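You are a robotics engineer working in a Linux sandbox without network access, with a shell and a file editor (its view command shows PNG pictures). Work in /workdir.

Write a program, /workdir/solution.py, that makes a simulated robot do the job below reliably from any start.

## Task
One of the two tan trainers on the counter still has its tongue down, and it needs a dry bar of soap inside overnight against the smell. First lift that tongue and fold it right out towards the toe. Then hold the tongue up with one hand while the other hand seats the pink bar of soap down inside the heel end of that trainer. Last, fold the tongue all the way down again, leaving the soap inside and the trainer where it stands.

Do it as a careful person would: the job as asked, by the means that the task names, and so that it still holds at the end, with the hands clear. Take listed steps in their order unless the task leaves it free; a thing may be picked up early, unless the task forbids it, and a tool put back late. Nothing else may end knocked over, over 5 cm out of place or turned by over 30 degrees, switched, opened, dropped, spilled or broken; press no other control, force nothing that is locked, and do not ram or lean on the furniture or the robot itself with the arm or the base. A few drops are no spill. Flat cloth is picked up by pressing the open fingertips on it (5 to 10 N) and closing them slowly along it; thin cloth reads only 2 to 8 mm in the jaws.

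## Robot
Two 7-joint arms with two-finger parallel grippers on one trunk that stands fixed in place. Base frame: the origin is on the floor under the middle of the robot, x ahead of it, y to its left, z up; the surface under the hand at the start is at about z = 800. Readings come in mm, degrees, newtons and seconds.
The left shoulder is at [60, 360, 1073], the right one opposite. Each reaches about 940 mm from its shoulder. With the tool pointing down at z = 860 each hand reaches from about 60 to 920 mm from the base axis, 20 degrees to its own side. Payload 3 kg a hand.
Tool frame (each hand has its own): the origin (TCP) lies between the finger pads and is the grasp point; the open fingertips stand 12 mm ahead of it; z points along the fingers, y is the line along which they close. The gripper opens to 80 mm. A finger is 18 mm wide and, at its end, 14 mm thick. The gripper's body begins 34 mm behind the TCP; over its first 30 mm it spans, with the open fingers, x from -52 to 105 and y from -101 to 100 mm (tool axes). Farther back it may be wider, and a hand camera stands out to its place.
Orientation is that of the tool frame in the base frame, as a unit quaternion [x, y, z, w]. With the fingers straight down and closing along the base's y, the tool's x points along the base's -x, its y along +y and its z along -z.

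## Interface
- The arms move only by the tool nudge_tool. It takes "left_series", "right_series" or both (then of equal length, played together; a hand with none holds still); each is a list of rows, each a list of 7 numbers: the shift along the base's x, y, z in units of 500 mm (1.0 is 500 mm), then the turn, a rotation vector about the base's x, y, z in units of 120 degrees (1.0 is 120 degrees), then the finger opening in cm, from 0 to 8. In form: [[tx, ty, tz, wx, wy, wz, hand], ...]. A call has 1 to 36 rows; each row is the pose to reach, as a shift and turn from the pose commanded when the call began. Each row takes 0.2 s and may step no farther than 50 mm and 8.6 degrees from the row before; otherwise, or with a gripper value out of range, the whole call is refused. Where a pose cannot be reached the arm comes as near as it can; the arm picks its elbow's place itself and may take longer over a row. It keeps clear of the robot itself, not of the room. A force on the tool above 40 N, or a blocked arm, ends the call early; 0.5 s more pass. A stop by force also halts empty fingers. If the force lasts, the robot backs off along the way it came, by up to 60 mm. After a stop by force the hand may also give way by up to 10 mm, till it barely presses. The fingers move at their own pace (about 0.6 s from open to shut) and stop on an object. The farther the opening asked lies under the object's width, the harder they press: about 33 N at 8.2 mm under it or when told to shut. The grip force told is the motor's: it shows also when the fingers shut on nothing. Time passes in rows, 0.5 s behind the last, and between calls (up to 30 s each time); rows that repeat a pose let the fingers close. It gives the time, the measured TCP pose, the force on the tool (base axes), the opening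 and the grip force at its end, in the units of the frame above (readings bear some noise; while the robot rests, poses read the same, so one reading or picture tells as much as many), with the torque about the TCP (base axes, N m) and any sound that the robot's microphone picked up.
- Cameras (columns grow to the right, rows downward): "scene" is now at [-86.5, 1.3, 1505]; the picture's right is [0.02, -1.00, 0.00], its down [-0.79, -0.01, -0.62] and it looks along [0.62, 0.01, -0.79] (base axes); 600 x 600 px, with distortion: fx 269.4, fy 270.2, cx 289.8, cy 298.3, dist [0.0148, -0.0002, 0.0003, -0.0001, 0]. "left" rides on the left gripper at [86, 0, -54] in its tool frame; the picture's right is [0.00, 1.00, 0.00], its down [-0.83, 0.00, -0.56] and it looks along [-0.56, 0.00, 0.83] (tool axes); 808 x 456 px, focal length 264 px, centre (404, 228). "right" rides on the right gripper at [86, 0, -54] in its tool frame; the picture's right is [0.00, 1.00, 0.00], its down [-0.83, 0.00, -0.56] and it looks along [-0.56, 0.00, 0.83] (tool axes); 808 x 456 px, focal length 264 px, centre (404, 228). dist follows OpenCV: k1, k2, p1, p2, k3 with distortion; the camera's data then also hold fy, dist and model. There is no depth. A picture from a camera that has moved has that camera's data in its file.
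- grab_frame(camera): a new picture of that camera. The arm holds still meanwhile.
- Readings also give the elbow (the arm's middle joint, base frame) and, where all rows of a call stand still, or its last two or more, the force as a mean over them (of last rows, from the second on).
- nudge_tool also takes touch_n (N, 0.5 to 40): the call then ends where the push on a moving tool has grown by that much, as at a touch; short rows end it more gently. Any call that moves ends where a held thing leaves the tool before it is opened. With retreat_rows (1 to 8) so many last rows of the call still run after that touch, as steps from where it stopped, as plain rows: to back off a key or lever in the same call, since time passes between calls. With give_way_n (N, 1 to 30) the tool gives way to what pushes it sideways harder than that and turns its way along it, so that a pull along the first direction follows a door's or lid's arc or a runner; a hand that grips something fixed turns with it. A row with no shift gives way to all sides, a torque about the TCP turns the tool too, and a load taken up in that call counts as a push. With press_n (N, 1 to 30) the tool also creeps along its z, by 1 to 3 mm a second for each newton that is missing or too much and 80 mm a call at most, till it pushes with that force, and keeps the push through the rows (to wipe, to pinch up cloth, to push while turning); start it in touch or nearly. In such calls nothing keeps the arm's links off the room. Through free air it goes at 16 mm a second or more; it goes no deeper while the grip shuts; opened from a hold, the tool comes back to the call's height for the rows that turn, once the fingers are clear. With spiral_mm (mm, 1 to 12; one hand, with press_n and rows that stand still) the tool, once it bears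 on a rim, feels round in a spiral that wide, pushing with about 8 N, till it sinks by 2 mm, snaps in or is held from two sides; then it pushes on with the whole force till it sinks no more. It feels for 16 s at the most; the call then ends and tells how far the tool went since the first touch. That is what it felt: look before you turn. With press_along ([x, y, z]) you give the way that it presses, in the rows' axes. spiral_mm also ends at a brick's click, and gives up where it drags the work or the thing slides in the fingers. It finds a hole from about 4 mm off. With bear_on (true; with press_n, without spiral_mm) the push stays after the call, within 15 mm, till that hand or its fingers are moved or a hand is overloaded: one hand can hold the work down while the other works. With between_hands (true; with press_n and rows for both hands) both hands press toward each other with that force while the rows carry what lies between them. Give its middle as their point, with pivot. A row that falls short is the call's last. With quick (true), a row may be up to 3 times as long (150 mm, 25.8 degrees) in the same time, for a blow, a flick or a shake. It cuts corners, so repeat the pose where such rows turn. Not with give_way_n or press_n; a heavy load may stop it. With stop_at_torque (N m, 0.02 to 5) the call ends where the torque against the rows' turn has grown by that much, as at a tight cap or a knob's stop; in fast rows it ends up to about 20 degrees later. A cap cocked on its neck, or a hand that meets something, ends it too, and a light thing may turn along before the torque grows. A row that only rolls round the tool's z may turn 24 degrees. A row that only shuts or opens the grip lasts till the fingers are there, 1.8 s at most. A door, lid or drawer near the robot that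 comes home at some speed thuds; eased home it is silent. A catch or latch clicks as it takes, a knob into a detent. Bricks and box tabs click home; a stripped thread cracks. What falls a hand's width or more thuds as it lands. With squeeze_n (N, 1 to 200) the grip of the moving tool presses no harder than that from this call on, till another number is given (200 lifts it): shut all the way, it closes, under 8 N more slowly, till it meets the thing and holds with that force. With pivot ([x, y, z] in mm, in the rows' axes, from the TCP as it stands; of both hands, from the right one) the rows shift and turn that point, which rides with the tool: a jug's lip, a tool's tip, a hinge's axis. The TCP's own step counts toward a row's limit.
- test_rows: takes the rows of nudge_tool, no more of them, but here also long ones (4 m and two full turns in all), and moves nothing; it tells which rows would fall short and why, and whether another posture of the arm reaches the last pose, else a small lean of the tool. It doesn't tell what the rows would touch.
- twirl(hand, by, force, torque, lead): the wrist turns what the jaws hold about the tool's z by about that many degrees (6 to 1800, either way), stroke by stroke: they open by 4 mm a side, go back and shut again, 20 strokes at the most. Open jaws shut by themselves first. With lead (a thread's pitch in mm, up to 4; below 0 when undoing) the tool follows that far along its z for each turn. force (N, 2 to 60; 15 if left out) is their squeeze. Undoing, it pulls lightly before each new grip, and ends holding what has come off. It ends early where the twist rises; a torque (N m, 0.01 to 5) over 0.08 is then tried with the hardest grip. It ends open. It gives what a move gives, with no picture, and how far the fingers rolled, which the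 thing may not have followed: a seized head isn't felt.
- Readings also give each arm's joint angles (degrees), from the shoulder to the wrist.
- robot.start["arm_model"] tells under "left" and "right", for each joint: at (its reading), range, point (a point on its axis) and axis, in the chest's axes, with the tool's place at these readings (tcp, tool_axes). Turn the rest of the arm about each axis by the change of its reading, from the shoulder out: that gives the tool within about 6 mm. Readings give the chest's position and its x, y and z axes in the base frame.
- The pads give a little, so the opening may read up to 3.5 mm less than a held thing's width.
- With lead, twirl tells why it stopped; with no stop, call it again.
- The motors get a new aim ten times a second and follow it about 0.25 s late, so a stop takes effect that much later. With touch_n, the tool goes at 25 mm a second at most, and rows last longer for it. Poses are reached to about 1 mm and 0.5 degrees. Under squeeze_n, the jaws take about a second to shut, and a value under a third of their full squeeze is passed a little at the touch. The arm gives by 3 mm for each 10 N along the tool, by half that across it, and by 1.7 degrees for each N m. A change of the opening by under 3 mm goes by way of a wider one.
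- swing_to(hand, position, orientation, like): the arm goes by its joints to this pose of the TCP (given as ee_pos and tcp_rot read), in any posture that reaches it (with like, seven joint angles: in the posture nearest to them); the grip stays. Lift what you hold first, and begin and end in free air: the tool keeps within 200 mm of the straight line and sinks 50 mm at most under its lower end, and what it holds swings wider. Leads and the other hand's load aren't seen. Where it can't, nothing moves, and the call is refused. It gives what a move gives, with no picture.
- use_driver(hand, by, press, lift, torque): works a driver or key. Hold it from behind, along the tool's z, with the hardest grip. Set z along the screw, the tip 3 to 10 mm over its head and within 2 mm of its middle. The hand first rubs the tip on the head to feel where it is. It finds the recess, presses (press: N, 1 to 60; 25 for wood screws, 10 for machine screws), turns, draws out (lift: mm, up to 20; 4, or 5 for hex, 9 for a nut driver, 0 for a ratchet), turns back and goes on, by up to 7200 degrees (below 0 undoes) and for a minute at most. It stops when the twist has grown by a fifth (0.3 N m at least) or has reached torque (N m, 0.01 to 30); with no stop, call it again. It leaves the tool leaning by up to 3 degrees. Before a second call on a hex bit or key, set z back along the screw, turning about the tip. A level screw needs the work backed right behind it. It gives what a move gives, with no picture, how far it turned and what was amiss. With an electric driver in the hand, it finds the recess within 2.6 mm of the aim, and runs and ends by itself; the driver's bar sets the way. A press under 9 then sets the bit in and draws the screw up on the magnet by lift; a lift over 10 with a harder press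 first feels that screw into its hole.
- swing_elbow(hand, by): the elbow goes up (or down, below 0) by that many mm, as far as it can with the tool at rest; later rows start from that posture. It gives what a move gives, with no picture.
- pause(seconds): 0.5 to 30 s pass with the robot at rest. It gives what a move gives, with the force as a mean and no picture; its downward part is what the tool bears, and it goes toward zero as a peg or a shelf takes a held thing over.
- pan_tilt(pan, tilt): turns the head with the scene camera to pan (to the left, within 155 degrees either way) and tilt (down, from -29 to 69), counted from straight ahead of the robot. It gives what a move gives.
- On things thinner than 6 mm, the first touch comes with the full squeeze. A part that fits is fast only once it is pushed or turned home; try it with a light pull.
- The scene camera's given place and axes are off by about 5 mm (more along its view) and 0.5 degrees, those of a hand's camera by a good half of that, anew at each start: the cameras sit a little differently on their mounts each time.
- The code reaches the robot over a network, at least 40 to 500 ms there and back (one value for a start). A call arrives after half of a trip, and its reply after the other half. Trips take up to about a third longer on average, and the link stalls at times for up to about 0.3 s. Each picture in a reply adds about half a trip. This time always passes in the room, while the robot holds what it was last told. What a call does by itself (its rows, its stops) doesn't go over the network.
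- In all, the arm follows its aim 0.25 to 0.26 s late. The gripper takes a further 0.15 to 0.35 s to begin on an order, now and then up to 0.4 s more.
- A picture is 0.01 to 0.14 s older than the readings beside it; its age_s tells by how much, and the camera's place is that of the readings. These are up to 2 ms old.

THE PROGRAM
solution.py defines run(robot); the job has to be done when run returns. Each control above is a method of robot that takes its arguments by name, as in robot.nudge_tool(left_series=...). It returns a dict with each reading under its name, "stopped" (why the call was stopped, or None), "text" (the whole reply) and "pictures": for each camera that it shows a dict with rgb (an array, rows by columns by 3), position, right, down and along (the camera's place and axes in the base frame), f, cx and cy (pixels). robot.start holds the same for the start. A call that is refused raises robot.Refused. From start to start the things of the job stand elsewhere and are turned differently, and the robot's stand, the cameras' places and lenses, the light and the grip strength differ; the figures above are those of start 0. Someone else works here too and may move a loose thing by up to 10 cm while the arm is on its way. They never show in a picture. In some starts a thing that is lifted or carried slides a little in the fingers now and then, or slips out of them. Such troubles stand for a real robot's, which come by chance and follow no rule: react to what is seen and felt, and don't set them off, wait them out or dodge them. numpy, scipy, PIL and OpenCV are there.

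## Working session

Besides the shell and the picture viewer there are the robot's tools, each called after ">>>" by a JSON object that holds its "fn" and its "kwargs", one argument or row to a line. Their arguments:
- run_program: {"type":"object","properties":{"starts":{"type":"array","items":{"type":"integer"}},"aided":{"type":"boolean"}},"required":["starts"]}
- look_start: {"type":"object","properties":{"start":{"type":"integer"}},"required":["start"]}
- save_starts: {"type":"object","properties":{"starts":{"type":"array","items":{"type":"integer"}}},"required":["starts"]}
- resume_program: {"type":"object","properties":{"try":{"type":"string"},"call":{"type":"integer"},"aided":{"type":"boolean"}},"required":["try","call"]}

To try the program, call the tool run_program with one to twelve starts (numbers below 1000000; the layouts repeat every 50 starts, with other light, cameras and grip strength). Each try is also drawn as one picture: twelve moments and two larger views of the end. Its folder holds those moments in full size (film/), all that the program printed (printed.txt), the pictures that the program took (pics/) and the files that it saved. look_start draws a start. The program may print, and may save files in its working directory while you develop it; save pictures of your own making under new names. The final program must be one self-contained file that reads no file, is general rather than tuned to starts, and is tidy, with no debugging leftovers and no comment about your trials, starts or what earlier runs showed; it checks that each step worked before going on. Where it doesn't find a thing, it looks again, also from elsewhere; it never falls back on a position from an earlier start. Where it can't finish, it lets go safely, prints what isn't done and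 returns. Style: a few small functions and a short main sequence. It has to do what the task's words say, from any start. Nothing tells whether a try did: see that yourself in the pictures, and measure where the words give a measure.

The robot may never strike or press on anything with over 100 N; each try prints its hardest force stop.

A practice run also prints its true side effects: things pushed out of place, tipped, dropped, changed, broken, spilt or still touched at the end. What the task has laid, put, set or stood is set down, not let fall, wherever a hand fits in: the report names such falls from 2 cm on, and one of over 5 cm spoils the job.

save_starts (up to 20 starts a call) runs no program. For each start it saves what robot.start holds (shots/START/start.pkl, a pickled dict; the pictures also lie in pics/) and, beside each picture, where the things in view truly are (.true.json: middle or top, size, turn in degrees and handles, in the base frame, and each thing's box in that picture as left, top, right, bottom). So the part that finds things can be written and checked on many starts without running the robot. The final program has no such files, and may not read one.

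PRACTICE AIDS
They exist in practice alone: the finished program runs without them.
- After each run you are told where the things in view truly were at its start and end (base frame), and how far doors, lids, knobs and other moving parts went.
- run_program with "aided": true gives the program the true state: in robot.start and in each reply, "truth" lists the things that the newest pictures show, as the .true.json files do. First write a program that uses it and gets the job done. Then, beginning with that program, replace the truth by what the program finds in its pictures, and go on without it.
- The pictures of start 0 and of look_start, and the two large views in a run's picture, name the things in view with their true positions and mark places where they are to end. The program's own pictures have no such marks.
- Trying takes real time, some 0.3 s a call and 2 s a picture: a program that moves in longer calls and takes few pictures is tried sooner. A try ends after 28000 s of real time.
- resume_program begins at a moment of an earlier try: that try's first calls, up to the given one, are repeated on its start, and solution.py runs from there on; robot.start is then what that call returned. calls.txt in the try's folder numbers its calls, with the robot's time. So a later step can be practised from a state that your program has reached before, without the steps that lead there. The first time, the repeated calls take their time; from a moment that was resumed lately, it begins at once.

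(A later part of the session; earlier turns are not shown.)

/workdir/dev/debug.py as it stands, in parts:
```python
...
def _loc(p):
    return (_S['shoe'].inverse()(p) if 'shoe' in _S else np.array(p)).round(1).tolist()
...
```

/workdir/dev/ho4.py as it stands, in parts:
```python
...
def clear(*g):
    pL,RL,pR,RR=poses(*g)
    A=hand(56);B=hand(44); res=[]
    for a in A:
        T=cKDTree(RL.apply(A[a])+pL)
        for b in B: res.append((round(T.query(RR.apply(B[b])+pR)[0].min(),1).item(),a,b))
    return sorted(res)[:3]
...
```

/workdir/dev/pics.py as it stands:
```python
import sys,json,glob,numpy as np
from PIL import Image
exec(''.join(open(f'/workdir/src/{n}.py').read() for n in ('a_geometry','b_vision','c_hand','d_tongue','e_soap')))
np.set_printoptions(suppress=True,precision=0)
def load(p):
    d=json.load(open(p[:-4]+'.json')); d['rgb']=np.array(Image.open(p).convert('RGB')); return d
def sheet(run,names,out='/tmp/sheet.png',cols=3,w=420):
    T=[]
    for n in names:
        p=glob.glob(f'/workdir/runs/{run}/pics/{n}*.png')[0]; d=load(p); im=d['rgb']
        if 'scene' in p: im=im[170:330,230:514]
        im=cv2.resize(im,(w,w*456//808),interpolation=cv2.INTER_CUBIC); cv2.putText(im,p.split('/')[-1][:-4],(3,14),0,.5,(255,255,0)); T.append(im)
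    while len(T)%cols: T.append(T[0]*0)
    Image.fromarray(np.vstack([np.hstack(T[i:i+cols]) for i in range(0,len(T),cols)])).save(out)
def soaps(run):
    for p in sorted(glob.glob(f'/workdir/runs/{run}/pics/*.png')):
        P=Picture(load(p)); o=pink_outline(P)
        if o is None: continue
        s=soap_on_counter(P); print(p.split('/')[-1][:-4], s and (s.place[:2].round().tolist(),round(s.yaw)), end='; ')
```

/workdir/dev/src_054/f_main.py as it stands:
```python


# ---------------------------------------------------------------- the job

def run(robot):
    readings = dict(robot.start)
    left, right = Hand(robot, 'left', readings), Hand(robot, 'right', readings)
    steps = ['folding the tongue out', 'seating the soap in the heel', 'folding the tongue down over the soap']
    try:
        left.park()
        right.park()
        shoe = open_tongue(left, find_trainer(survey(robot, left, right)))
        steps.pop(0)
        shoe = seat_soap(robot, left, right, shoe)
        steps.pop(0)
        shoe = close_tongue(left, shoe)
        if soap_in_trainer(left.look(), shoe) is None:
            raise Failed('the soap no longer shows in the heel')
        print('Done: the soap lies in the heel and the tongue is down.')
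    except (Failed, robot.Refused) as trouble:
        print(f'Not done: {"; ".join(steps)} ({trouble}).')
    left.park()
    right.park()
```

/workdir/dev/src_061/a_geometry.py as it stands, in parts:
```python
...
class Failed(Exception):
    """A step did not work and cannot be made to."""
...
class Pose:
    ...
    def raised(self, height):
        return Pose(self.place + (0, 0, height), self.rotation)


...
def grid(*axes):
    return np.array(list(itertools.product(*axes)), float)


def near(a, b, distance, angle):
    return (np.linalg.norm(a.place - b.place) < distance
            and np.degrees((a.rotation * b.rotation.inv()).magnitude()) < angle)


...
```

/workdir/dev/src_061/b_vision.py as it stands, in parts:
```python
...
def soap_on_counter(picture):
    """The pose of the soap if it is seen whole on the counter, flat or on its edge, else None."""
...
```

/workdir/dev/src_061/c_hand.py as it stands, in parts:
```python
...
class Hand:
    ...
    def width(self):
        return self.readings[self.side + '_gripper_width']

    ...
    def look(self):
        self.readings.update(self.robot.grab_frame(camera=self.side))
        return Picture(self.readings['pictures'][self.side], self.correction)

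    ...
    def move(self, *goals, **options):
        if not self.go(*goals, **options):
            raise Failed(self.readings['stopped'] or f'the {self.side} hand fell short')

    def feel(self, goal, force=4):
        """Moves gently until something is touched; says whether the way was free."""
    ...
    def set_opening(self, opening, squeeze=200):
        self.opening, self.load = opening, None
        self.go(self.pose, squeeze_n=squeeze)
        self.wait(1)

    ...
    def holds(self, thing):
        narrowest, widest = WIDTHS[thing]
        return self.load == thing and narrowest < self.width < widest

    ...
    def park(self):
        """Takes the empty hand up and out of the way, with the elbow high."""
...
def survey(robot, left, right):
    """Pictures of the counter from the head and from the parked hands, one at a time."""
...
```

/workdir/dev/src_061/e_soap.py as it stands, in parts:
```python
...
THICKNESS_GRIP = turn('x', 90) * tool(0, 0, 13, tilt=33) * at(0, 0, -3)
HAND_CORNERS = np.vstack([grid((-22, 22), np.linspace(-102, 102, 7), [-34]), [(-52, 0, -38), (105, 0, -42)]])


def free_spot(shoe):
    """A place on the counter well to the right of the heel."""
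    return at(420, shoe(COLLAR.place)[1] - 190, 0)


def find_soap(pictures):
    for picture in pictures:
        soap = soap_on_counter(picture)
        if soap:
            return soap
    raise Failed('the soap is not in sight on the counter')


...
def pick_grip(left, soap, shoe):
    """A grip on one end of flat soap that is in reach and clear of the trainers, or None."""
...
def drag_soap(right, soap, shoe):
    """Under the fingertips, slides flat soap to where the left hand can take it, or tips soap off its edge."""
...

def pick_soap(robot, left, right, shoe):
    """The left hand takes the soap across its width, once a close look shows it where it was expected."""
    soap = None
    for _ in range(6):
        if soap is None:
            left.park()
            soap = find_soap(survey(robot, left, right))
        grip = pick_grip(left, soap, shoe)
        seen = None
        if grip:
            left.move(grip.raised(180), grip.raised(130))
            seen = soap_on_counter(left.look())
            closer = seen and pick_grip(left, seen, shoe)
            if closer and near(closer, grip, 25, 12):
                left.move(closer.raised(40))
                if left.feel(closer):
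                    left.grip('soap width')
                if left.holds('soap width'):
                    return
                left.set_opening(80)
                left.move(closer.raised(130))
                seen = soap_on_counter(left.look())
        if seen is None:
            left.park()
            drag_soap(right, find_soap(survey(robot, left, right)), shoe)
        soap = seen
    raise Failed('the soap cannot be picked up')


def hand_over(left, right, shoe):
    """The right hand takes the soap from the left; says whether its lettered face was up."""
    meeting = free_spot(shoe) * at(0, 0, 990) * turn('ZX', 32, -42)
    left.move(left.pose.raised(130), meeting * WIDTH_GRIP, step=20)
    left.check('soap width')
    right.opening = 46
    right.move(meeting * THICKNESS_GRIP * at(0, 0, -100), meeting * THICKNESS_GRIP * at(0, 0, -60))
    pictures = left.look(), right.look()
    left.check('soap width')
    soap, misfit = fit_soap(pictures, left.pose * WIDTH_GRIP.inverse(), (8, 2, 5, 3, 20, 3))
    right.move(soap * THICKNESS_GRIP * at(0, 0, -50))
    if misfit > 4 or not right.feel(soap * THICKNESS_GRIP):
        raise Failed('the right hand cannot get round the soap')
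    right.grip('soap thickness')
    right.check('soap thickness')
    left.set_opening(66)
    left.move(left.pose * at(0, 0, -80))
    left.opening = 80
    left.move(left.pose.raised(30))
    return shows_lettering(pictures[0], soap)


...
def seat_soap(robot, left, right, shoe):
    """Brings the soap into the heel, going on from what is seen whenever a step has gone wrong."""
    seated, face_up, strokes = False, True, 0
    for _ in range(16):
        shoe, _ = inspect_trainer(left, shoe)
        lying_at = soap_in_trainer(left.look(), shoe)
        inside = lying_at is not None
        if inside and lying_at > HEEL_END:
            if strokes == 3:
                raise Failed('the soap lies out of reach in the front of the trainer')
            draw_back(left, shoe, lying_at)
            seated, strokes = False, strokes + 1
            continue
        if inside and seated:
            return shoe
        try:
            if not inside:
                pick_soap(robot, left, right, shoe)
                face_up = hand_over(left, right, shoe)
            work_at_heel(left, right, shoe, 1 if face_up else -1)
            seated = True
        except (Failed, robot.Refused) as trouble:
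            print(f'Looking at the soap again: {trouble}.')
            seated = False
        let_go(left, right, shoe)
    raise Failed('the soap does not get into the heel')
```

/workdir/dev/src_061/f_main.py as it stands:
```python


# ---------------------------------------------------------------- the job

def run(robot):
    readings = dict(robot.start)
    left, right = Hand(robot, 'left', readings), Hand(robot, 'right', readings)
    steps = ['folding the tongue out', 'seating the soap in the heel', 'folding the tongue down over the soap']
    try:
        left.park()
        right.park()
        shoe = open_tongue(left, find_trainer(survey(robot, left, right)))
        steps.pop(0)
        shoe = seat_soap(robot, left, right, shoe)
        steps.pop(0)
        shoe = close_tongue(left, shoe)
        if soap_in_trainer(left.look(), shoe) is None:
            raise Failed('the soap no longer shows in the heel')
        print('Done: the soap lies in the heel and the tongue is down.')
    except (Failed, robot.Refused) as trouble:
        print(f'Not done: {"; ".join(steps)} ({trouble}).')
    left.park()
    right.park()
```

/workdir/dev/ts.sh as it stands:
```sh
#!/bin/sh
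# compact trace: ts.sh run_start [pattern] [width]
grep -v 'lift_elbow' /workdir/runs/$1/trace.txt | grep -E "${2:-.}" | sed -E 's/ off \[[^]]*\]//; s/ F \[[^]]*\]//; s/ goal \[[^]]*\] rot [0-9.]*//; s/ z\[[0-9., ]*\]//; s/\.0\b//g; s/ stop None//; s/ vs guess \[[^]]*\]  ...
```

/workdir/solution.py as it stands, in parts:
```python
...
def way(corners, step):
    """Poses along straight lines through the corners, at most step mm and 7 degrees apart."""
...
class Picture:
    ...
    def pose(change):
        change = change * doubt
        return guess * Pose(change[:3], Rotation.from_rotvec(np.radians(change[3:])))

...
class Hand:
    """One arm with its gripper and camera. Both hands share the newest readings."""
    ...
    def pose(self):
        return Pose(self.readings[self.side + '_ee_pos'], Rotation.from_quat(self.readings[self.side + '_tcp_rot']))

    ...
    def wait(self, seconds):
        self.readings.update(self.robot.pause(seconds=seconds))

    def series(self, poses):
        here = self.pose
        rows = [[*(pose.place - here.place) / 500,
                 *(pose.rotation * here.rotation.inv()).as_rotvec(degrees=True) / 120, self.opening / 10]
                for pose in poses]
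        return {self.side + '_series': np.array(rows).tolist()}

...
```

```bash
cd /workdir && python - <<'E'
p='src/e_soap.py'; s=open(p).read()
old=s[s.index("HAND_CORNERS = "):s.index("def free_spot")]
s=s.replace(old,"""HAND_CORNERS = np.vstack([grid((-22, 22), np.linspace(-102, 102, 7), (-34, -80)),
                          [(-52, 0, -38), (-52, 0, -80), (105, 0, -42)]])


""")
old=s[s.index("def pick_soap"):s.index("def hand_over")]
s=s.replace(old,'''def try_grip(left, grip):
    """Goes down and shuts the fingers; says whether they hold the soap, and backs off if not."""
    left.move(grip.raised(40))
    if left.feel(grip):
        left.grip('soap width')
    if not left.holds('soap width'):
        left.set_opening(80)
        left.move(grip.raised(130))
    return left.holds('soap width')


def pick_soap(robot, left, right, shoe):
    """The left hand takes the soap across its width. Soap that cannot be taken where it lies is slid clear."""
    soap = None
    for _ in range(6):
        if soap is None:
            left.park()
            soap = find_soap(survey(robot, left, right))
        grip = pick_grip(left, soap, shoe)
        seen = None
        if grip:
            left.move(grip.raised(180), grip.raised(130))
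            seen = soap_on_counter(left.look())
            closer = seen and pick_grip(left, seen, shoe)
            if closer and near(closer, grip, 25, 12):
                if try_grip(left, closer):
                    return
                after = soap_on_counter(left.look())
                seen = after if after and np.linalg.norm(after.place - seen.place) > 10 else None
        if seen is None:
            left.park()
            drag_soap(right, find_soap(survey(robot, left, right)), shoe)
        soap = seen
    raise Failed('the soap cannot be picked up')


''')
open(p,'w').write(s)
p='src/f_main.py'; s=open(p).read(); print('range(16)' in s, 'range(16)' in open('src/e_soap.py').read())
E
for f in runs/04[14]_start*/trace.txt runs/057_start*/trace.txt; do grep -v 'lift_elbow\|LEFTW' $f | grep -B1 'lower_soap done' | grep feel | sed -E 's/.*at (\[[^]]*\]).*F (\[[^]]*\]).*soap (\[[^]]*\]) y([-0-9]*) t([0-9]*) z(\[[^]]*\]).*/\1 \3 \6/' ; done | head -20
python - <<'E'
exec(open('/workdir/dev/pics.py').read())
ps=sorted(glob.glob('/workdir/runs/062_start700/pics/*.png'),key=lambda p:int(p.split('/')[-1].split('_')[0]))
print([p.split('/')[-1][:-4] for p in ps[-12:]])
sheet('062_start700',[p.split('/')[-1][:-4] for p in ps[-10:-1]])
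E
```

```text
False True
[-144.4, 1.0, 888.3] [-146.6, 2.8, 873.0] [832.0, 915.0]
[-139.1, -1.2, 891.7] [-145.0, 1.0, 877.0] [837.0, 916.0]
[-140.3, -0.9, 889.0] [-144.5, 1.1, 876.0] [834.0, 918.0]
[-140.7, -0.6, 890.8] [-145.6, 1.1, 877.0] [838.0, 917.0]
[-140.7, -1.0, 887.9] [-146.0, 0.4, 875.0] [835.0, 915.0]
[-142.5, -0.5, 890.1] [-145.6, 1.2, 876.0] [837.0, 915.0]
[-142.5, -0.5, 890.4] [-144.7, 1.1, 876.0] [835.0, 916.0]
[-141.5, -1.4, 890.6] [-144.6, 0.0, 877.0] [836.0, 917.0]
[-140.1, -0.6, 889.3] [-143.9, 1.1, 877.0] [836.0, 918.0]
[-140.9, -1.9, 891.5] [-144.6, 0.1, 877.0] [835.0, 918.0]
[-141.5, -1.1, 890.5] [-144.5, 0.3, 877.0] [835.0, 918.0]
[-141.9, -0.5, 887.4] [-146.1, 1.0, 873.0] [834.0, 913.0]
[-140.0, -1.1, 890.9] [-144.9, 1.1, 874.0] [835.0, 912.0]
[-142.0, -1.1, 890.0] [-145.0, 0.9, 872.0] [830.0, 914.0]
[-139.3, -1.2, 891.1] [-143.8, -0.0, 877.0] [837.0, 917.0]
[-141.7, -0.7, 890.7] [-145.4, 1.0, 877.0] [835.0, 920.0]
[-141.5, -0.9, 888.0] [-146.2, 1.5, 870.0] [831.0, 909.0]
[-142.3, -0.3, 890.8] [-145.3, 1.5, 877.0] [838.0, 917.0]
[-137.7, -0.4, 890.0] [-144.3, 1.0, 879.0] [837.0, 921.0]
[-140.2, -0.1, 888.6] [-142.8, 2.3, 873.0] [833.0, 914.0]
['451_scene', '454_left', '463_left', '464_right', '476_left', '484_right', '543_left', '544_left', '546_left', '562_left', '572_left', '573_left']
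```

View /tmp/sheet.png

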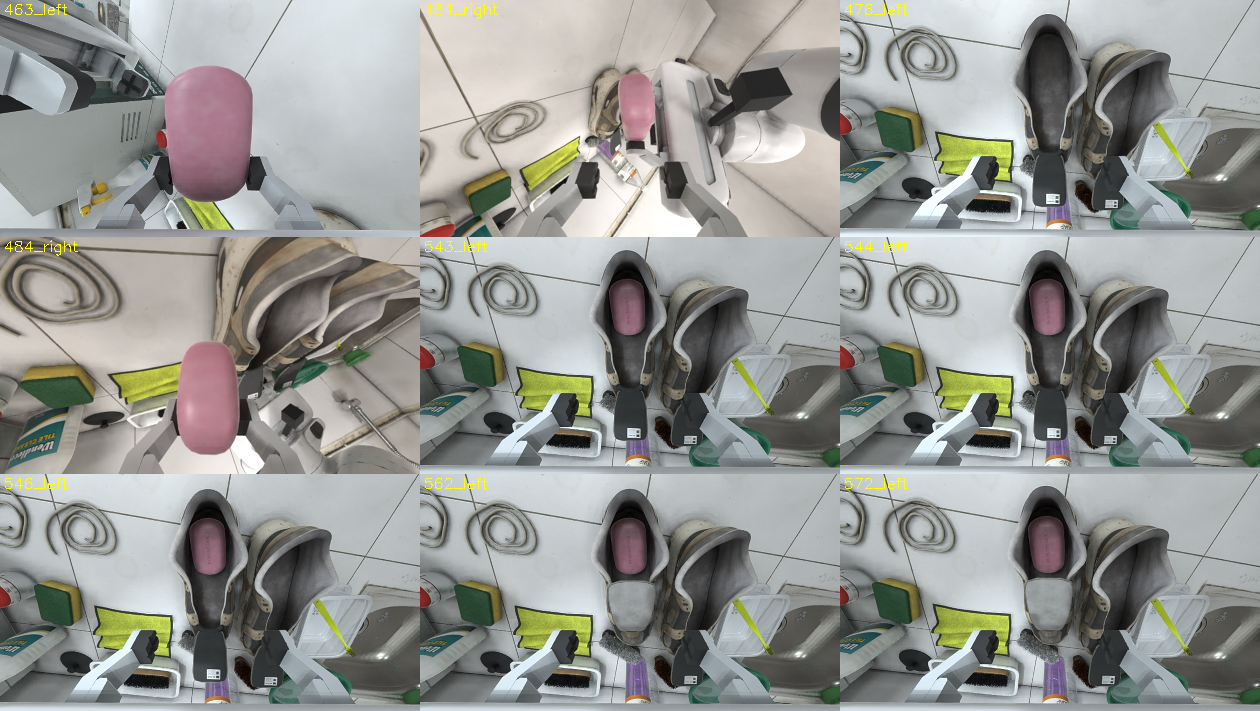

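```bash
cd /workdir && sed -i 's/    for _ in range(16):/    for _ in range(24):/' src/e_soap.py && cat > dev/drops.py <<'E'

# ---- lose the soap on purpose on the way, to exercise the recovery
_go3 = Hand.go
_plan = {}
def _dropgo(h, *goals, step=36, **k):
    if not _plan:
        _plan['rng'] = np.random.default_rng(int(abs(sum(h.readings['right_ee_pos'])) * 10))
        _plan['left'], _plan['right'] = 1, 2
    rng = _plan['rng']
    carrying = h.load in ('soap width', 'soap thickness') and h.holds(h.load) and not k and _plan[h.side] > 0
    leg = {20: 1, 15: 2}.get(step)
    if carrying and leg and (h.side == 'left' or leg == 2 or rng.random() < .5):
        poses = way([h.pose, *goals], step)
        n = max(1, int(len(poses) * rng.uniform(.1, 1 if leg == 1 else .55)))
        _plan[h.side] -= 1
        load, h.load = h.load, None
        rows = h.series(poses[:n] + [poses[min(n, len(poses) - 1)]] * 2)[h.side + '_series']
        for r in rows[-3:]: r[6] = (h.width + 14) / 10
        h.readings.update(h.robot.nudge_tool(**{h.side + '_series': rows[:36]}))
        h.wait(1)
        _go3(h, h.pose); h.wait(1); h.load = load
        h.readings['stopped'] = f'let go at {np.round(_loc(h.pose.place)).astype(int).tolist()}'
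        return False
    return _go3(h, *goals, step=step, **k)
Hand.go = _dropgo
E
cat src/*.py dev/debug.py dev/drops.py > solution.py; python -m py_compile solution.py
```

```text
(no output)
```

>>> {"fn": "run_program", "kwargs": {
  "starts": [20,46,14,49,31,4,42,28],
  "aided": true
}}

```text
start 20: the program ran to its end; ended at 1840 s after 1020 calls; force stops 1, the hardest at 40 N; side effects: none; picture: runs/066_start20/film.png
truly, at the start (base frame, mm): right shoe tongue middle [702.0, 65.0, 904.0], turned to -0.0 degrees (shut 0.0, open 160.0); bar of soap middle [489.0, -174.0, 815.0], turned 7.0 degrees; inside of the right trainer top [695.0, 61.0, 836.0], turned 8.0 degrees; toothbrush middle [738.0, 338.0, 863.0], turned 51.0 degrees; shoelace middle [633.0, -191.0, 802.0]; shoelace middle [632.0, -335.0, 802.0]; clear plastic box middle [747.0, 337.0, 830.0], turned -78.0 degrees; left tan trainer middle [711.0, 192.0, 861.0], turned 10.0 degrees; left shoe tongue middle [836.0, 214.0, 892.0], turned to 159.7 degrees (shut 0.0, open 160.0); tile cleaner bottle trigger middle [897.0, -306.0, 1025.0], turned to -0.0 degrees (shut 0.0, open 20.0); spray head middle [869.0, 633.0, 1105.0], turned to 0.0 degrees (shut -25.0, open 30.0); clear lid middle [746.0, 341.0, 802.0], turned -78.0 degrees; dial middle [770.0, -350.0, 848.0], turned to 0.0 degrees (shut 0.0, open 355.0); sponge middle [800.0, -265.0, 816.0]; right tan trainer middle [694.0, 63.0, 861.0], turned 8.0 degrees; kitchen timer middle [770.0, -350.0, 817.0], turned -100.0 degrees
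truly, at the end (base frame, mm): right shoe tongue middle [700.0, 73.0, 904.0], turned to -0.0 degrees (shut 0.0, open 160.0); bar of soap middle [619.0, 54.0, 851.0], turned 4.0 degrees; inside of the right trainer top [694.0, 69.0, 836.0], turned 12.0 degrees; dryer door middle [646.0, -606.0, 1022.0], turned to 0.0 degrees (shut 0.0, open 115.0)
truly, parts that move: right shoe tongue turns from 0 (shut) to 160 (open) degrees: -0 at the start, -0 to 160 on the way, -0 at the end; left shoe tongue turns from 0 (shut) to 160 (open) degrees: 159.7 at the start, 159.7 to 160 on the way, 160 at the end; tile cleaner bottle trigger turns from 0 (shut) to 20 (open) degrees: -0 at the start, -0 to -0 on the way, -0 at the end; spray head turns from -25 (shut) to 30 (open) degrees: 0 at the start, 0 to 0 on the way, 0 at the end; dial turns from 0 (shut) to 355 (open) degrees: 0 at the start, 0 to 0 on the way, 0 at the end; dryer door turns from 0 (shut) to 115 (open) degrees: 0 at the start, 0 to 0 on the way, 0 at the end
Looking at the soap again: let go at [-336, -156, 986].
Looking at the soap again: let go at [-149, -92, 975].
Looking at the soap again: stopped in row 16 (left hand): the held thing left the tool; the commanded pose is now the measured one.
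Looking at the soap again: let go at [-146, -65, 976].
Looking at the soap again: the right hand has lost its grip on the soap.
Looking at the soap again: stopped in row 7 (left hand): the held thing left the tool; the commanded pose is now the measured one.
Looking at the soap again: stopped in row 15 (left hand): the held thing left the tool; the commanded pose is now the measured one.
Looking at the soap again: the right hand fell short.
Looking at the soap again: stopped in row 9 (left hand): the held thing left the tool; the commanded pose is now the measured one.
Looking at the soap again: stopped in row 16 (left hand): the held thing left the tool; the commanded pose is now the measured one.
Looking at the soap again: the right hand fell short.
Looking at the soap again: the right hand fell short.
Looking at the soap again: the right hand fell short.
Looking at the soap again: stopped in row 9 (left hand): the held thing left the tool; the commanded pose is now the measured one.
Looking at the soap again: stopped in row 9 (left hand): the held thing left the tool; the commanded pose is now the measured one.
Looking at the soap again: stopped in row 15 (left hand): the held thing left the tool; the commanded pose is now the measured one.
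Looking at the soap again: the right hand fell short.
Done: the soap lies in the heel and the tongue is down.

start 46: the program ran to its end; ended at 543 s after 334 calls; force stops 0; side effects: soap bar was dropped, not set down; picture: runs/066_start46/film.png
truly, at the start (base frame, mm): right shoe tongue middle [702.0, 64.0, 904.0], turned to -0.0 degrees (shut 0.0, open 160.0); bar of soap middle [513.0, -94.0, 815.0], turned 18.0 degrees; inside of the right trainer top [695.0, 61.0, 836.0], turned 8.0 degrees; tile cleaner bottle trigger middle [897.0, -306.0, 1025.0], turned to -0.0 degrees (shut 0.0, open 20.0); left tan trainer middle [711.0, 192.0, 861.0], turned 10.0 degrees; toothbrush middle [738.0, 338.0, 863.0], turned 51.0 degrees; left shoe tongue middle [836.0, 214.0, 892.0], turned to 159.7 degrees (shut 0.0, open 160.0); clear plastic box middle [747.0, 336.0, 830.0], turned -78.0 degrees; right tan trainer middle [694.0, 63.0, 861.0], turned 8.0 degrees; clear lid middle [746.0, 341.0, 802.0], turned -78.0 degrees; bottle cap middle [954.0, 126.0, 1028.0], turned -140.0 degrees; dial middle [770.0, -350.0, 848.0], turned to 0.0 degrees (shut 0.0, open 355.0); shoelace middle [633.0, -191.0, 802.0]; sponge middle [800.0, -265.0, 816.0]; shoelace middle [632.0, -336.0, 802.0]; tile cleaner bottle middle [910.0, -340.0, 935.0], turned -70.0 degrees
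truly, at the end (base frame, mm): right shoe tongue middle [698.0, 62.0, 904.0], turned to -0.0 degrees (shut 0.0, open 160.0); bar of soap middle [618.0, 45.0, 851.0], turned 0.0 degrees; inside of the right trainer top [691.0, 58.0, 836.0], turned 9.0 degrees; dryer door middle [646.0, -606.0, 1022.0], turned to 0.0 degrees (shut 0.0, open 115.0)
truly, parts that move: right shoe tongue turns from 0 (shut) to 160 (open) degrees: -0 at the start, -0 to 158.2 on the way, -0 at the end; tile cleaner bottle trigger turns from 0 (shut) to 20 (open) degrees: -0 at the start, -0 to -0 on the way, -0 at the end; left shoe tongue turns from 0 (shut) to 160 (open) degrees: 159.7 at the start, 159.7 to 159.7 on the way, 159.7 at the end; dial turns from 0 (shut) to 355 (open) degrees: 0 at the start, 0 to 0 on the way, 0 at the end; dryer door turns from 0 (shut) to 115 (open) degrees: 0 at the start, 0 to 0 on the way, 0 at the end
Looking at the soap again: let go at [-343, -153, 972].
Looking at the soap again: let go at [-146, -78, 974].
Looking at the soap again: let go at [-292, -155, 990].
Done: the soap lies in the heel and the tongue is down.

start 14: the program ran to its end; ended at 774 s after 384 calls; force stops 0; side effects: soap bar was dropped, not set down; picture: runs/066_start14/film.png
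truly, at the start (base frame, mm): right shoe tongue middle [702.0, 64.0, 904.0], turned to -0.0 degrees (shut 0.0, open 160.0); bar of soap middle [444.0, -172.0, 815.0], turned 135.0 degrees; inside of the right trainer top [695.0, 61.0, 836.0], turned 8.0 degrees; left tan trainer middle [711.0, 192.0, 861.0], turned 10.0 degrees; toothbrush middle [738.0, 338.0, 863.0], turned 51.0 degrees; right tan trainer middle [694.0, 63.0, 861.0], turned 8.0 degrees; left shoe tongue middle [836.0, 214.0, 892.0], turned to 159.7 degrees (shut 0.0, open 160.0); shoelace middle [633.0, -191.0, 802.0]; clear plastic box middle [747.0, 336.0, 830.0], turned -78.0 degrees; tile cleaner bottle trigger middle [897.0, -306.0, 1025.0], turned to -0.0 degrees (shut 0.0, open 20.0); clear lid middle [746.0, 341.0, 802.0], turned -78.0 degrees; shoelace middle [632.0, -336.0, 802.0]; bottle cap middle [954.0, 126.0, 1028.0], turned -140.0 degrees
truly, at the end (base frame, mm): right shoe tongue middle [700.0, 64.0, 904.0], turned to -0.0 degrees (shut 0.0, open 160.0); bar of soap middle [614.0, 47.0, 851.0], turned 179.0 degrees; inside of the right trainer top [694.0, 60.0, 836.0], turned 8.0 degrees; dryer door middle [646.0, -606.0, 1022.0], turned to 0.0 degrees (shut 0.0, open 115.0)
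truly, parts that move: right shoe tongue turns from 0 (shut) to 160 (open) degrees: -0 at the start, -0 to 159.8 on the way, -0 at the end; left shoe tongue turns from 0 (shut) to 160 (open) degrees: 159.7 at the start, 159.7 to 159.7 on the way, 159.7 at the end; tile cleaner bottle trigger turns from 0 (shut) to 20 (open) degrees: -0 at the start, -0 to -0 on the way, -0 at the end; dryer door turns from 0 (shut) to 115 (open) degrees: 0 at the start, 0 to 0 on the way, 0 at the end; dial turns from 0 (shut) to 355 (open) degrees: 0 at the start, 0 to 0 on the way, 0 at the end
Looking at the soap again: let go at [-339, -158, 989].
Looking at the soap again: let go at [-152, -119, 975].
Looking at the soap again: stopped in row 9 (left hand): the held thing left the tool; the commanded pose is now the measured one.
Looking at the soap again: stopped in row 9 (left hand): the held thing left the tool; the commanded pose is now the measured one.
Looking at the soap again: let go at [-320, -164, 997].
Done: the soap lies in the heel and the tongue is down.

start 49: the program ran to its end; ended at 822 s after 486 calls; force stops 0; side effects: soap bar was dropped, not set down; picture: runs/066_start49/film.png
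truly, at the start (base frame, mm): right shoe tongue middle [541.0, 24.0, 904.0], turned to -0.0 degrees (shut 0.0, open 160.0); bar of soap middle [399.0, -162.0, 815.0], turned 88.0 degrees; inside of the right trainer top [534.0, 21.0, 836.0], turned 4.0 degrees; toothbrush middle [688.0, 338.0, 863.0], turned 51.0 degrees; left tan trainer middle [661.0, 192.0, 861.0], turned 10.0 degrees; left shoe tongue middle [786.0, 214.0, 892.0], turned to 159.7 degrees (shut 0.0, open 160.0); clear plastic box middle [697.0, 336.0, 830.0], turned -78.0 degrees; clear lid middle [696.0, 341.0, 802.0], turned -78.0 degrees; tile cleaner bottle trigger middle [847.0, -306.0, 1025.0], turned to -0.0 degrees (shut 0.0, open 20.0); bottle cap middle [904.0, 126.0, 1028.0], turned -140.0 degrees; right tan trainer middle [533.0, 23.0, 861.0], turned 4.0 degrees; dryer door middle [596.0, -606.0, 1022.0], turned to 0.0 degrees (shut 0.0, open 115.0); shoelace middle [583.0, -191.0, 802.0]; shoelace middle [582.0, -336.0, 802.0]; dial middle [720.0, -350.0, 848.0], turned to 0.0 degrees (shut 0.0, open 355.0); spray head middle [819.0, 633.0, 1105.0], turned to 0.0 degrees (shut -25.0, open 30.0)
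truly, at the end (base frame, mm): right shoe tongue middle [541.0, 23.0, 904.0], turned to -0.0 degrees (shut 0.0, open 160.0); bar of soap middle [456.0, 15.0, 851.0], turned -5.0 degrees; inside of the right trainer top [534.0, 20.0, 836.0], turned 4.0 degrees; dryer door middle [596.0, -606.0, 1022.0], turned to 0.0 degrees (shut 0.0, open 115.0); toothbrush middle [688.0, 338.0, 863.0], turned 51.0 degrees; shoelace middle [582.0, -336.0, 802.0]
truly, parts that move: right shoe tongue turns from 0 (shut) to 160 (open) degrees: -0 at the start, -0 to 159.8 on the way, -0 at the end; left shoe tongue turns from 0 (shut) to 160 (open) degrees: 159.7 at the start, 159.7 to 159.7 on the way, 159.7 at the end; tile cleaner bottle trigger turns from 0 (shut) to 20 (open) degrees: -0 at the start, -0 to -0 on the way, -0 at the end; dryer door turns from 0 (shut) to 115 (open) degrees: 0 at the start, 0 to 0 on the way, 0 at the end; dial turns from 0 (shut) to 355 (open) degrees: 0 at the start, 0 to 0 on the way, 0 at the end; spray head turns from -25 (shut) to 30 (open) degrees: 0 at the start, 0 to 0 on the way, 0 at the end
Looking at the soap again: let go at [-210, -147, 874].
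Looking at the soap again: stopped in row 10 (left hand): the held thing left the tool; the commanded pose is now the measured one.
Looking at the soap again: let go at [-148, -78, 975].
Looking at the soap again: let go at [-156, -134, 979].
Looking at the soap again: stopped in row 10 (left hand): the held thing left the tool; the commanded pose is now the measured one.
Looking at the soap again: stopped in row 14 (left hand): the held thing left the tool; the commanded pose is now the measured one.
Looking at the soap again: the left hand has lost its grip on the soap.
Done: the soap lies in the heel and the tongue is down.

start 31: the program ran to its end; ended at 830 s after 410 calls; force stops 0; side effects: none; picture: runs/066_start31/film.png
truly, at the start (base frame, mm): right shoe tongue middle [702.0, 14.0, 904.0], turned to -0.0 degrees (shut 0.0, open 160.0); bar of soap middle [458.0, -180.0, 815.0], turned -100.0 degrees; inside of the right trainer top [695.0, 11.0, 836.0], turned 8.0 degrees; toothbrush middle [738.0, 288.0, 863.0], turned 51.0 degrees; clear plastic box middle [747.0, 286.0, 830.0], turned -78.0 degrees; spray head middle [869.0, 583.0, 1105.0], turned to 0.0 degrees (shut -25.0, open 30.0); left shoe tongue middle [836.0, 164.0, 892.0], turned to 159.7 degrees (shut 0.0, open 160.0); left tan trainer middle [711.0, 142.0, 861.0], turned 10.0 degrees; clear lid middle [746.0, 291.0, 802.0], turned -78.0 degrees; shoelace middle [633.0, -241.0, 802.0]; bottle cap middle [954.0, 76.0, 1028.0], turned -140.0 degrees
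truly, at the end (base frame, mm): right shoe tongue middle [704.0, 17.0, 904.0], turned to -0.0 degrees (shut 0.0, open 160.0); bar of soap middle [623.0, 0.0, 851.0], turned -1.0 degrees; inside of the right trainer top [697.0, 13.0, 836.0], turned 10.0 degrees; dryer door middle [645.0, -656.0, 1022.0], turned to 0.0 degrees (shut 0.0, open 115.0)
truly, parts that move: right shoe tongue turns from 0 (shut) to 160 (open) degrees: -0 at the start, -0 to 159.3 on the way, -0 at the end; spray head turns from -25 (shut) to 30 (open) degrees: 0 at the start, 0 to 0 on the way, 0 at the end; left shoe tongue turns from 0 (shut) to 160 (open) degrees: 159.7 at the start, 159.7 to 159.7 on the way, 159.7 at the end; dryer door turns from 0 (shut) to 115 (open) degrees: 0 at the start, 0 to 0 on the way, 0 at the end; dial turns from 0 (shut) to 355 (open) degrees: 0 at the start, 0 to 0 on the way, 0 at the end; tile cleaner bottle trigger turns from 0 (shut) to 20 (open) degrees: -0 at the start, -0 to -0 on the way, -0 at the end; dryer heat knob turns from 0 (shut) to 90 (open) degrees: 0 at the start, 0 to 0 on the way, 0 at the end
Looking at the soap again: let go at [-331, -137, 963].
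Looking at the soap again: let go at [-330, -160, 996].
Looking at the soap again: let go at [-294, -153, 991].
Looking at the soap again: stopped in row 8 (left hand): the held thing left the tool; the commanded pose is now the measured one.
Looking at the soap again: stopped in row 14 (left hand): the held thing left the tool; the commanded pose is now the measured one.
Looking at the soap again: stopped in row 14 (left hand): the held thing left the tool; the commanded pose is now the measured one.
Done: the soap lies in the heel and the tongue is down.

start 4: the program ran to its end; ended at 736 s after 424 calls; force stops 0; side effects: none; picture: runs/066_start4/film.png
truly, at the start (base frame, mm): right shoe tongue middle [602.0, 114.0, 904.0], turned to -0.0 degrees (shut 0.0, open 160.0); bar of soap middle [334.0, -31.0, 815.0], turned -32.0 degrees; inside of the right trainer top [595.0, 111.0, 836.0], turned 8.0 degrees; tile cleaner bottle trigger middle [797.0, -256.0, 1025.0], turned to -0.0 degrees (shut 0.0, open 20.0); shoelace middle [533.0, -141.0, 802.0]; dial middle [670.0, -300.0, 848.0], turned to 0.0 degrees (shut 0.0, open 355.0); sponge middle [700.0, -215.0, 816.0]; right tan trainer middle [594.0, 113.0, 861.0], turned 8.0 degrees; shoelace middle [532.0, -286.0, 802.0]; kitchen timer middle [670.0, -300.0, 817.0], turned -100.0 degrees; tile cleaner bottle middle [810.0, -290.0, 935.0], turned -70.0 degrees; yellow-green cloth middle [782.0, -58.0, 806.0]; left tan trainer middle [611.0, 242.0, 861.0], turned 10.0 degrees; toothbrush middle [638.0, 388.0, 863.0], turned 51.0 degrees; bottle cap middle [854.0, 176.0, 1028.0], turned -140.0 degrees; left shoe tongue middle [736.0, 264.0, 892.0], turned to 159.7 degrees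 (shut 0.0, open 160.0)
truly, at the end (base frame, mm): right shoe tongue middle [601.0, 111.0, 904.0], turned to -0.0 degrees (shut 0.0, open 160.0); bar of soap middle [513.0, 94.0, 851.0], turned 177.0 degrees; inside of the right trainer top [594.0, 107.0, 836.0], turned 7.0 degrees; dryer door middle [546.0, -556.0, 1022.0], turned to 0.0 degrees (shut 0.0, open 115.0); toothbrush middle [638.0, 388.0, 863.0], turned 51.0 degrees; clear plastic box middle [647.0, 386.0, 830.0], turned -78.0 degrees; left tan trainer middle [611.0, 242.0, 861.0], turned 10.0 degrees; shoelace middle [532.0, -286.0, 802.0]; clear lid middle [646.0, 391.0, 802.0], turned -78.0 degrees; dryer heat knob middle [546.0, -625.0, 836.0], turned to 0.0 degrees (shut 0.0, open 90.0)
truly, parts that move: right shoe tongue turns from 0 (shut) to 160 (open) degrees: -0 at the start, -0 to 159.3 on the way, -0 at the end; tile cleaner bottle trigger turns from 0 (shut) to 20 (open) degrees: -0 at the start, -0 to -0 on the way, -0 at the end; dial turns from 0 (shut) to 355 (open) degrees: 0 at the start, 0 to 0 on the way, 0 at the end; left shoe tongue turns from 0 (shut) to 160 (open) degrees: 159.7 at the start, 159.7 to 159.7 on the way, 159.7 at the end; dryer door turns from 0 (shut) to 115 (open) degrees: 0 at the start, 0 to 0 on the way, 0 at the end; dryer heat knob turns from 0 (shut) to 90 (open) degrees: 0 at the start, 0 to 0 on the way, 0 at the end
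Looking at the soap again: let go at [-323, -124, 949].
Looking at the soap again: the right hand cannot get round the soap.
Looking at the soap again: stopped in row 8 (left hand): the held thing left the tool; the commanded pose is now the measured one.
Looking at the soap again: let go at [-143, -50, 976].
Looking at the soap again: stopped in row 8 (left hand): the held thing left the tool; the commanded pose is now the measured one.
Looking at the soap again: let go at [-167, -129, 978].
Done: the soap lies in the heel and the tongue is down.

start 42: the program ran to its end; ended at 578 s after 353 calls; force stops 0; side effects: soap bar was dropped, not set down; picture: runs/066_start42/film.png
truly, at the start (base frame, mm): right shoe tongue middle [652.0, 14.0, 904.0], turned to -0.0 degrees (shut 0.0, open 160.0); bar of soap middle [468.0, -209.0, 815.0], turned 129.0 degrees; inside of the right trainer top [645.0, 11.0, 836.0], turned 8.0 degrees; tile cleaner bottle trigger middle [847.0, -356.0, 1025.0], turned to -0.0 degrees (shut 0.0, open 20.0); shoelace middle [583.0, -241.0, 802.0]; toothbrush middle [688.0, 288.0, 863.0], turned 51.0 degrees; spray switch middle [799.0, 587.0, 1125.0], turned to -0.0 degrees (shut 0.0, open 22.0); left shoe tongue middle [786.0, 164.0, 892.0], turned to 159.7 degrees (shut 0.0, open 160.0); bottle cap middle [904.0, 76.0, 1028.0], turned -140.0 degrees; spray head middle [819.0, 583.0, 1105.0], turned to 0.0 degrees (shut -25.0, open 30.0); dial middle [720.0, -400.0, 848.0], turned to 0.0 degrees (shut 0.0, open 355.0); shoelace middle [582.0, -386.0, 802.0]; clear plastic box middle [697.0, 286.0, 830.0], turned -78.0 degrees; sponge middle [750.0, -315.0, 816.0]; left tan trainer middle [661.0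, 142.0, 861.0], turned 10.0 degrees; right tan trainer middle [644.0, 13.0, 861.0], turned 8.0 degrees
truly, at the end (base frame, mm): right shoe tongue middle [650.0, 18.0, 904.0], turned to -0.0 degrees (shut 0.0, open 160.0); bar of soap middle [564.0, -2.0, 851.0], turned -178.0 degrees; inside of the right trainer top [644.0, 15.0, 836.0], turned 10.0 degrees; dryer door middle [595.0, -656.0, 1022.0], turned to 0.0 degrees (shut 0.0, open 115.0); shoelace middle [582.0, -386.0, 802.0]; dark grey rag middle [539.0, 665.0, 807.0]; toothbrush middle [688.0, 288.0, 863.0], turned 51.0 degrees
truly, parts that move: right shoe tongue turns from 0 (shut) to 160 (open) degrees: -0 at the start, -0 to 159.8 on the way, -0 at the end; tile cleaner bottle trigger turns from 0 (shut) to 20 (open) degrees: -0 at the start, -0 to -0 on the way, -0 at the end; spray switch turns from 0 (shut) to 22 (open) degrees: -0 at the start, -0 to -0 on the way, -0 at the end; left shoe tongue turns from 0 (shut) to 160 (open) degrees: 159.7 at the start, 159.7 to 159.7 on the way, 159.7 at the end; spray head turns from -25 (shut) to 30 (open) degrees: 0 at the start, 0 to 0 on the way, 0 at the end; dial turns from 0 (shut) to 355 (open) degrees: 0 at the start, 0 to 0 on the way, 0 at the end; dryer door turns from 0 (shut) to 115 (open) degrees: 0 at the start, 0 to 0 on the way, 0 at the end
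Looking at the soap again: let go at [-296, -156, 993].
Looking at the soap again: let go at [-234, -150, 988].
Looking at the soap again: let go at [-146, -64, 975].
Done: the soap lies in the heel and the tongue is down.

start 28: the program ran to its end; ended at 1172 s after 689 calls; force stops 1, the hardest at 40 N; side effects: none; picture: runs/066_start28/film.png
truly, at the start (base frame, mm): right shoe tongue middle [652.0, 115.0, 904.0], turned to -0.0 degrees (shut 0.0, open 160.0); bar of soap middle [374.0, -14.0, 815.0], turned 20.0 degrees; inside of the right trainer top [645.0, 111.0, 836.0], turned 8.0 degrees; tile cleaner bottle trigger middle [847.0, -256.0, 1025.0], turned to -0.0 degrees (shut 0.0, open 20.0); left tan trainer middle [661.0, 242.0, 861.0], turned 10.0 degrees; toothbrush middle [688.0, 388.0, 863.0], turned 51.0 degrees; left shoe tongue middle [786.0, 264.0, 892.0], turned to 159.7 degrees (shut 0.0, open 160.0); bottle cap middle [904.0, 176.0, 1028.0], turned -140.0 degrees; right tan trainer middle [644.0, 113.0, 861.0], turned 8.0 degrees; clear plastic box middle [697.0, 387.0, 830.0], turned -78.0 degrees; dial middle [720.0, -300.0, 848.0], turned to 0.0 degrees (shut 0.0, open 355.0); clear lid middle [696.0, 391.0, 802.0], turned -78.0 degrees; shoelace middle [583.0, -141.0, 802.0]; tile cleaner bottle middle [860.0, -290.0, 935.0], turned -70.0 degrees; sponge middle [750.0, -215.0, 816.0]; dryer door middle [596.0, -556.0, 1022.0], turned to 0.0 degrees (shut 0.0, open 115.0)
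truly, at the end (base frame, mm): right shoe tongue middle [653.0, 118.0, 904.0], turned to -0.0 degrees (shut 0.0, open 160.0); bar of soap middle [568.0, 102.0, 851.0], turned -180.0 degrees; inside of the right trainer top [646.0, 115.0, 836.0], turned 8.0 degrees; dryer door middle [596.0, -556.0, 1022.0], turned to 0.0 degrees (shut 0.0, open 115.0); toothbrush middle [688.0, 388.0, 863.0], turned 51.0 degrees; left tan trainer middle [661.0, 242.0, 861.0], turned 10.0 degrees
truly, parts that move: right shoe tongue turns from 0 (shut) to 160 (open) degrees: -0 at the start, -0 to 159 on the way, -0 at the end; tile cleaner bottle trigger turns from 0 (shut) to 20 (open) degrees: -0 at the start, -0 to -0 on the way, -0 at the end; left shoe tongue turns from 0 (shut) to 160 (open) degrees: 159.7 at the start, 159.7 to 159.7 on the way, 159.7 at the end; dial turns from 0 (shut) to 355 (open) degrees: 0 at the start, 0 to 0 on the way, 0 at the end; dryer door turns from 0 (shut) to 115 (open) degrees: 0 at the start, 0 to 0 on the way, 0 at the end
Looking at the soap again: let go at [-327, -88, 947].
Looking at the soap again: let go at [-150, -120, 975].
Looking at the soap again: let go at [-149, -119, 976].
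Looking at the soap again: the soap cannot be picked up.
Looking at the soap again: stopped in row 11 (left hand): the held thing left the tool; the commanded pose is now the measured one.
Looking at the soap again: stopped in row 10 (left hand): the held thing left the tool; the commanded pose is now the measured one.
Looking at the soap again: the soap cannot be picked up.
Looking at the soap again: the right hand fell short.
Done: the soap lies in the heel and the tongue is down.
```

```bash
cd /workdir; python - <<'E'
import re,glob
for f in sorted(glob.glob('/workdir/runs/066_start*/trace.txt')):
    L=open(f).read().splitlines(); out=[]; w=None; cur=None
    for l in L:
        m=re.search(r'grip left soap width -> ([\d.]+)',l)
        if m: w=m[1]
        m=re.search(r'pick_soap done \| soap (\[.*?\]) y(\S+) t(\d+)',l)
        if m: cur=f"t{m[3]} y{m[2]} w{w}"
        if cur and 'hand_over' in l:
            out.append(cur+(' ok' if 'done' in l else ' SLIP' if 'left the tool' in l or 'lost' in l else ' own' if 'let go' in l else ' other')); cur=None
    print(f.split('/')[-2],'; '.join(out))
E
```

```text
066_start14 t0 y135 w52.8 own; t7 y148 w52.3 ok; t180 y-169 w53.0 SLIP; t180 y-169 w52.9 SLIP; t169 y-169 w53.0 ok; t0 y-157 w53.1 ok
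066_start20 t0 y8 w53.0 own; t11 y55 w52.8 ok; t169 y-11 w52.8 SLIP; t180 y-9 w52.8 ok; t169 y-4 w52.5 ok; t11 y-5 w52.7 SLIP; t11 y-6 w52.7 SLIP; t0 y-7 w52.5 ok; t0 y-11 w53.0 SLIP; t0 y-12 w52.4 SLIP; t0 y0 w52.5 ok; t172 y1 w52.4 ok; t0 y3 w52.5 ok; t0 y1 w52.4 SLIP; t1 y-1 w52.6 SLIP; t0 y-2 w53.0 SLIP; t11 y6 w52.8 ok; t0 y2 w52.6 ok
066_start28 t0 y20 w52.5 own; t11 y12 w52.1 ok; t170 y-8 w51.8 ok; t11 y-5 w52.0 SLIP; t0 y-4 w51.6 SLIP; t180 y-96 w52.4 ok; t11 y-179 w52.2 ok
066_start31 t0 y-101 w51.8 own; t178 y68 w52.5 ok; t172 y53 w52.0 ok; t169 y27 w52.0 SLIP; t179 y27 w52.5 SLIP; t179 y22 w51.6 SLIP; t1 y-23 w52.0 ok
066_start4 t0 y-32 w52.5 own; t0 y-34 w52.5 other; t5 y-19 w52.1 SLIP; t11 y-19 w52.3 ok; t180 y171 w52.6 SLIP; t180 y169 w52.4 ok; t0 y-145 w52.7 ok
066_start42 t0 y130 w52.1 own; t2 y-135 w51.7 ok; t0 y167 w52.1 ok; t0 y143 w52.1 ok
066_start46 t3 y16 w52.3 own; t11 y40 w52.5 ok; t11 y23 w52.4 ok; t11 y3 w52.4 ok
066_start49 t0 y88 w52.2 own; t0 y89 w52.4 SLIP; t0 y86 w52.3 ok; t11 y-18 w52.2 ok; t11 y-7 w52.5 SLIP; t11 y-7 w52.5 SLIP; t0 y-4 w52.2 SLIP; t0 y19 w52.3 ok
```

```bash
cd /workdir && dev/ts.sh 066_start20 'go right False|RAISED.*short' 130 | head -16; echo; dev/ts.sh 066_start28 'drag_soap|pick_soap|pick_grip|go right|feel right' 120 | sed -n 1,34p
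```

```text
 755 go right False at [-142,-24,974] w 28 | soap [-143,-20,961] y17 t64 tongue 155 [-0,1]
 lower_soap RAISED Failed the right hand fell short
 757 go right False at [-141,-8,970] w 27 | soap [-143,-5,956] y15 t70 tongue 155 [-0,2]
 776 go right False at [-373,-157,927] w 0 stop stopped in row 18 (right hand): the held thing left the tool | soap [-345,-140,828
 996 go right False at [-143,-36,976] w 28 | soap [-145,-32,963] y15 t69 tongue 155 [-0,0]
 lower_soap RAISED Failed the right hand fell short
 999 go right False at [-142,-12,954] w 28 | soap [-145,-10,940] y14 t78 tongue 155 [-0,0]
 1142 go right False at [-144,-22,974] w 28 | soap [-146,-17,960] y18 t116 tongue 156 [-0,1]
 lower_soap RAISED Failed the right hand fell short
 1146 go right False at [-143,-8,970] w 28 | soap [-144,-4,957] y18 t114 tongue 156 [-0,1]
 1286 go right False at [-142,-30,974] w 28 | soap [-143,-26,961] y17 t65 tongue 156 [-0,-0]
 lower_soap RAISED Failed the right hand fell short
 1291 go right False at [-141,-9,966] w 28 | soap [-142,-6,952] y17 t69 tongue 156 [-0,-0]
 1569 go right False at [-141,-24,974] w 27 | soap [-145,-20,960] y18 t67 tongue 157 [-0,0]
 lower_soap RAISED Failed the right hand fell short
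 1572 go right False at [-141,-7,967] w 27 | soap [-145,-3,954] y17 t71 tongue 157 [-0,0]

 71 pick_soap done | soap [-352,-92,815] y20 t0 tongue 150 [-0,-1]
 114 pick_soap done | soap [-328,-91,815] y12 t11 tongue 150 [-0,-0]
 128 feel right True at [-312,-182,1001] w 45 | soap [-317,-171,991] y32 t32 tongue 150 [-0,-0]
 193 pick_grip None for [565,20,815] yaw 170
 212 feel right False at [-168,-96,844] w 11 | soap [-167,-94,815] y-9 t180 tongue 151 [-0,-0]
 218 go right True at [-317,-172,843] w 11 | soap [-315,-164,815] y-9 t169 tongue 151 [-0,-0]
 225 drag_soap done | soap [-316,-163,815] y-9 t169 tongue 151 [-0,-0]
 241 pick_soap done | soap [-315,-161,815] y-8 t170 tongue 151 [-0,-0]
 255 feel right True at [-312,-182,998] w 45 | soap [-317,-169,990] y32 t147 tongue 151 [-0,-0]
 321 pick_grip None for [550,47,829] yaw 179
 340 feel right False at [-178,-68,870] w 12 | soap [-177,-65,828] y-1 t84 tongue 152 [-0,0]
 342 go right True at [-187,-116,861] w 12 | soap [-184,-104,815] y-2 t0 tongue 152 [-0,0]
 349 drag_soap done | soap [-184,-104,815] y-2 t0 tongue 152 [-0,0]
 349 pick_grip None for [550,6,815] yaw 179
 368 feel right False at [-184,-108,844] w 12 | soap [-184,-104,815] y-2 t0 tongue 152 [-0,0]
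 373 go right True at [-316,-171,815] w 11 | soap [-185,-108,815] y-2 t11 tongue 152 [-0,0]
 381 drag_soap done | soap [-185,-108,815] y-2 t11 tongue 152 [-0,0]
 381 pick_grip None for [549,3,815] yaw 179
 400 feel right False at [-186,-114,843] w 12 | soap [-185,-108,815] y-2 t11 tongue 152 [-0,0]
 404 go right False at [-290,-166,815] w 12 stop stopped in row 20 (right hand): the force on the tool passed its limit 
 412 drag_soap done | soap [-186,-109,815] y-2 t11 tongue 152 [-0,0]
 412 pick_grip None for [550,1,815] yaw 179
 430 feel right False at [-187,-112,844] w 11 | soap [-185,-109,815] y-2 t10 tongue 152 [-0,0]
 435 go right True at [-317,-171,815] w 11 | soap [-185,-109,815] y-2 t11 tongue 152 [-0,0]
 443 drag_soap done | soap [-185,-109,815] y-2 t11 tongue 152 [-0,0]
 443 pick_grip None for [550,1,815] yaw -179
 462 feel right False at [-186,-112,844] w 11 | soap [-185,-109,815] y-2 t11 tongue 152 [-0,0]
 466 go right True at [-316,-171,815] w 11 | soap [-185,-111,815] y-2 t11 tongue 152 [-0,0]
 475 drag_soap done | soap [-185,-111,815] y-2 t11 tongue 152 [-0,0]
 475 pick_grip None for [550,0,815] yaw -179
 493 feel right False at [-185,-111,844] w 12 | soap [-185,-111,815] y-2 t11 tongue 152 [-0,0]
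 498 go right True at [-316,-172,815] w 12 | soap [-185,-112,815] y-2 t11 tongue 152 [-0,0]
 506 drag_soap done | soap [-185,-112,815] y-2 t11 tongue 152 [-0,0]
 pick_soap RAISED Failed the soap cannot be picked up
```

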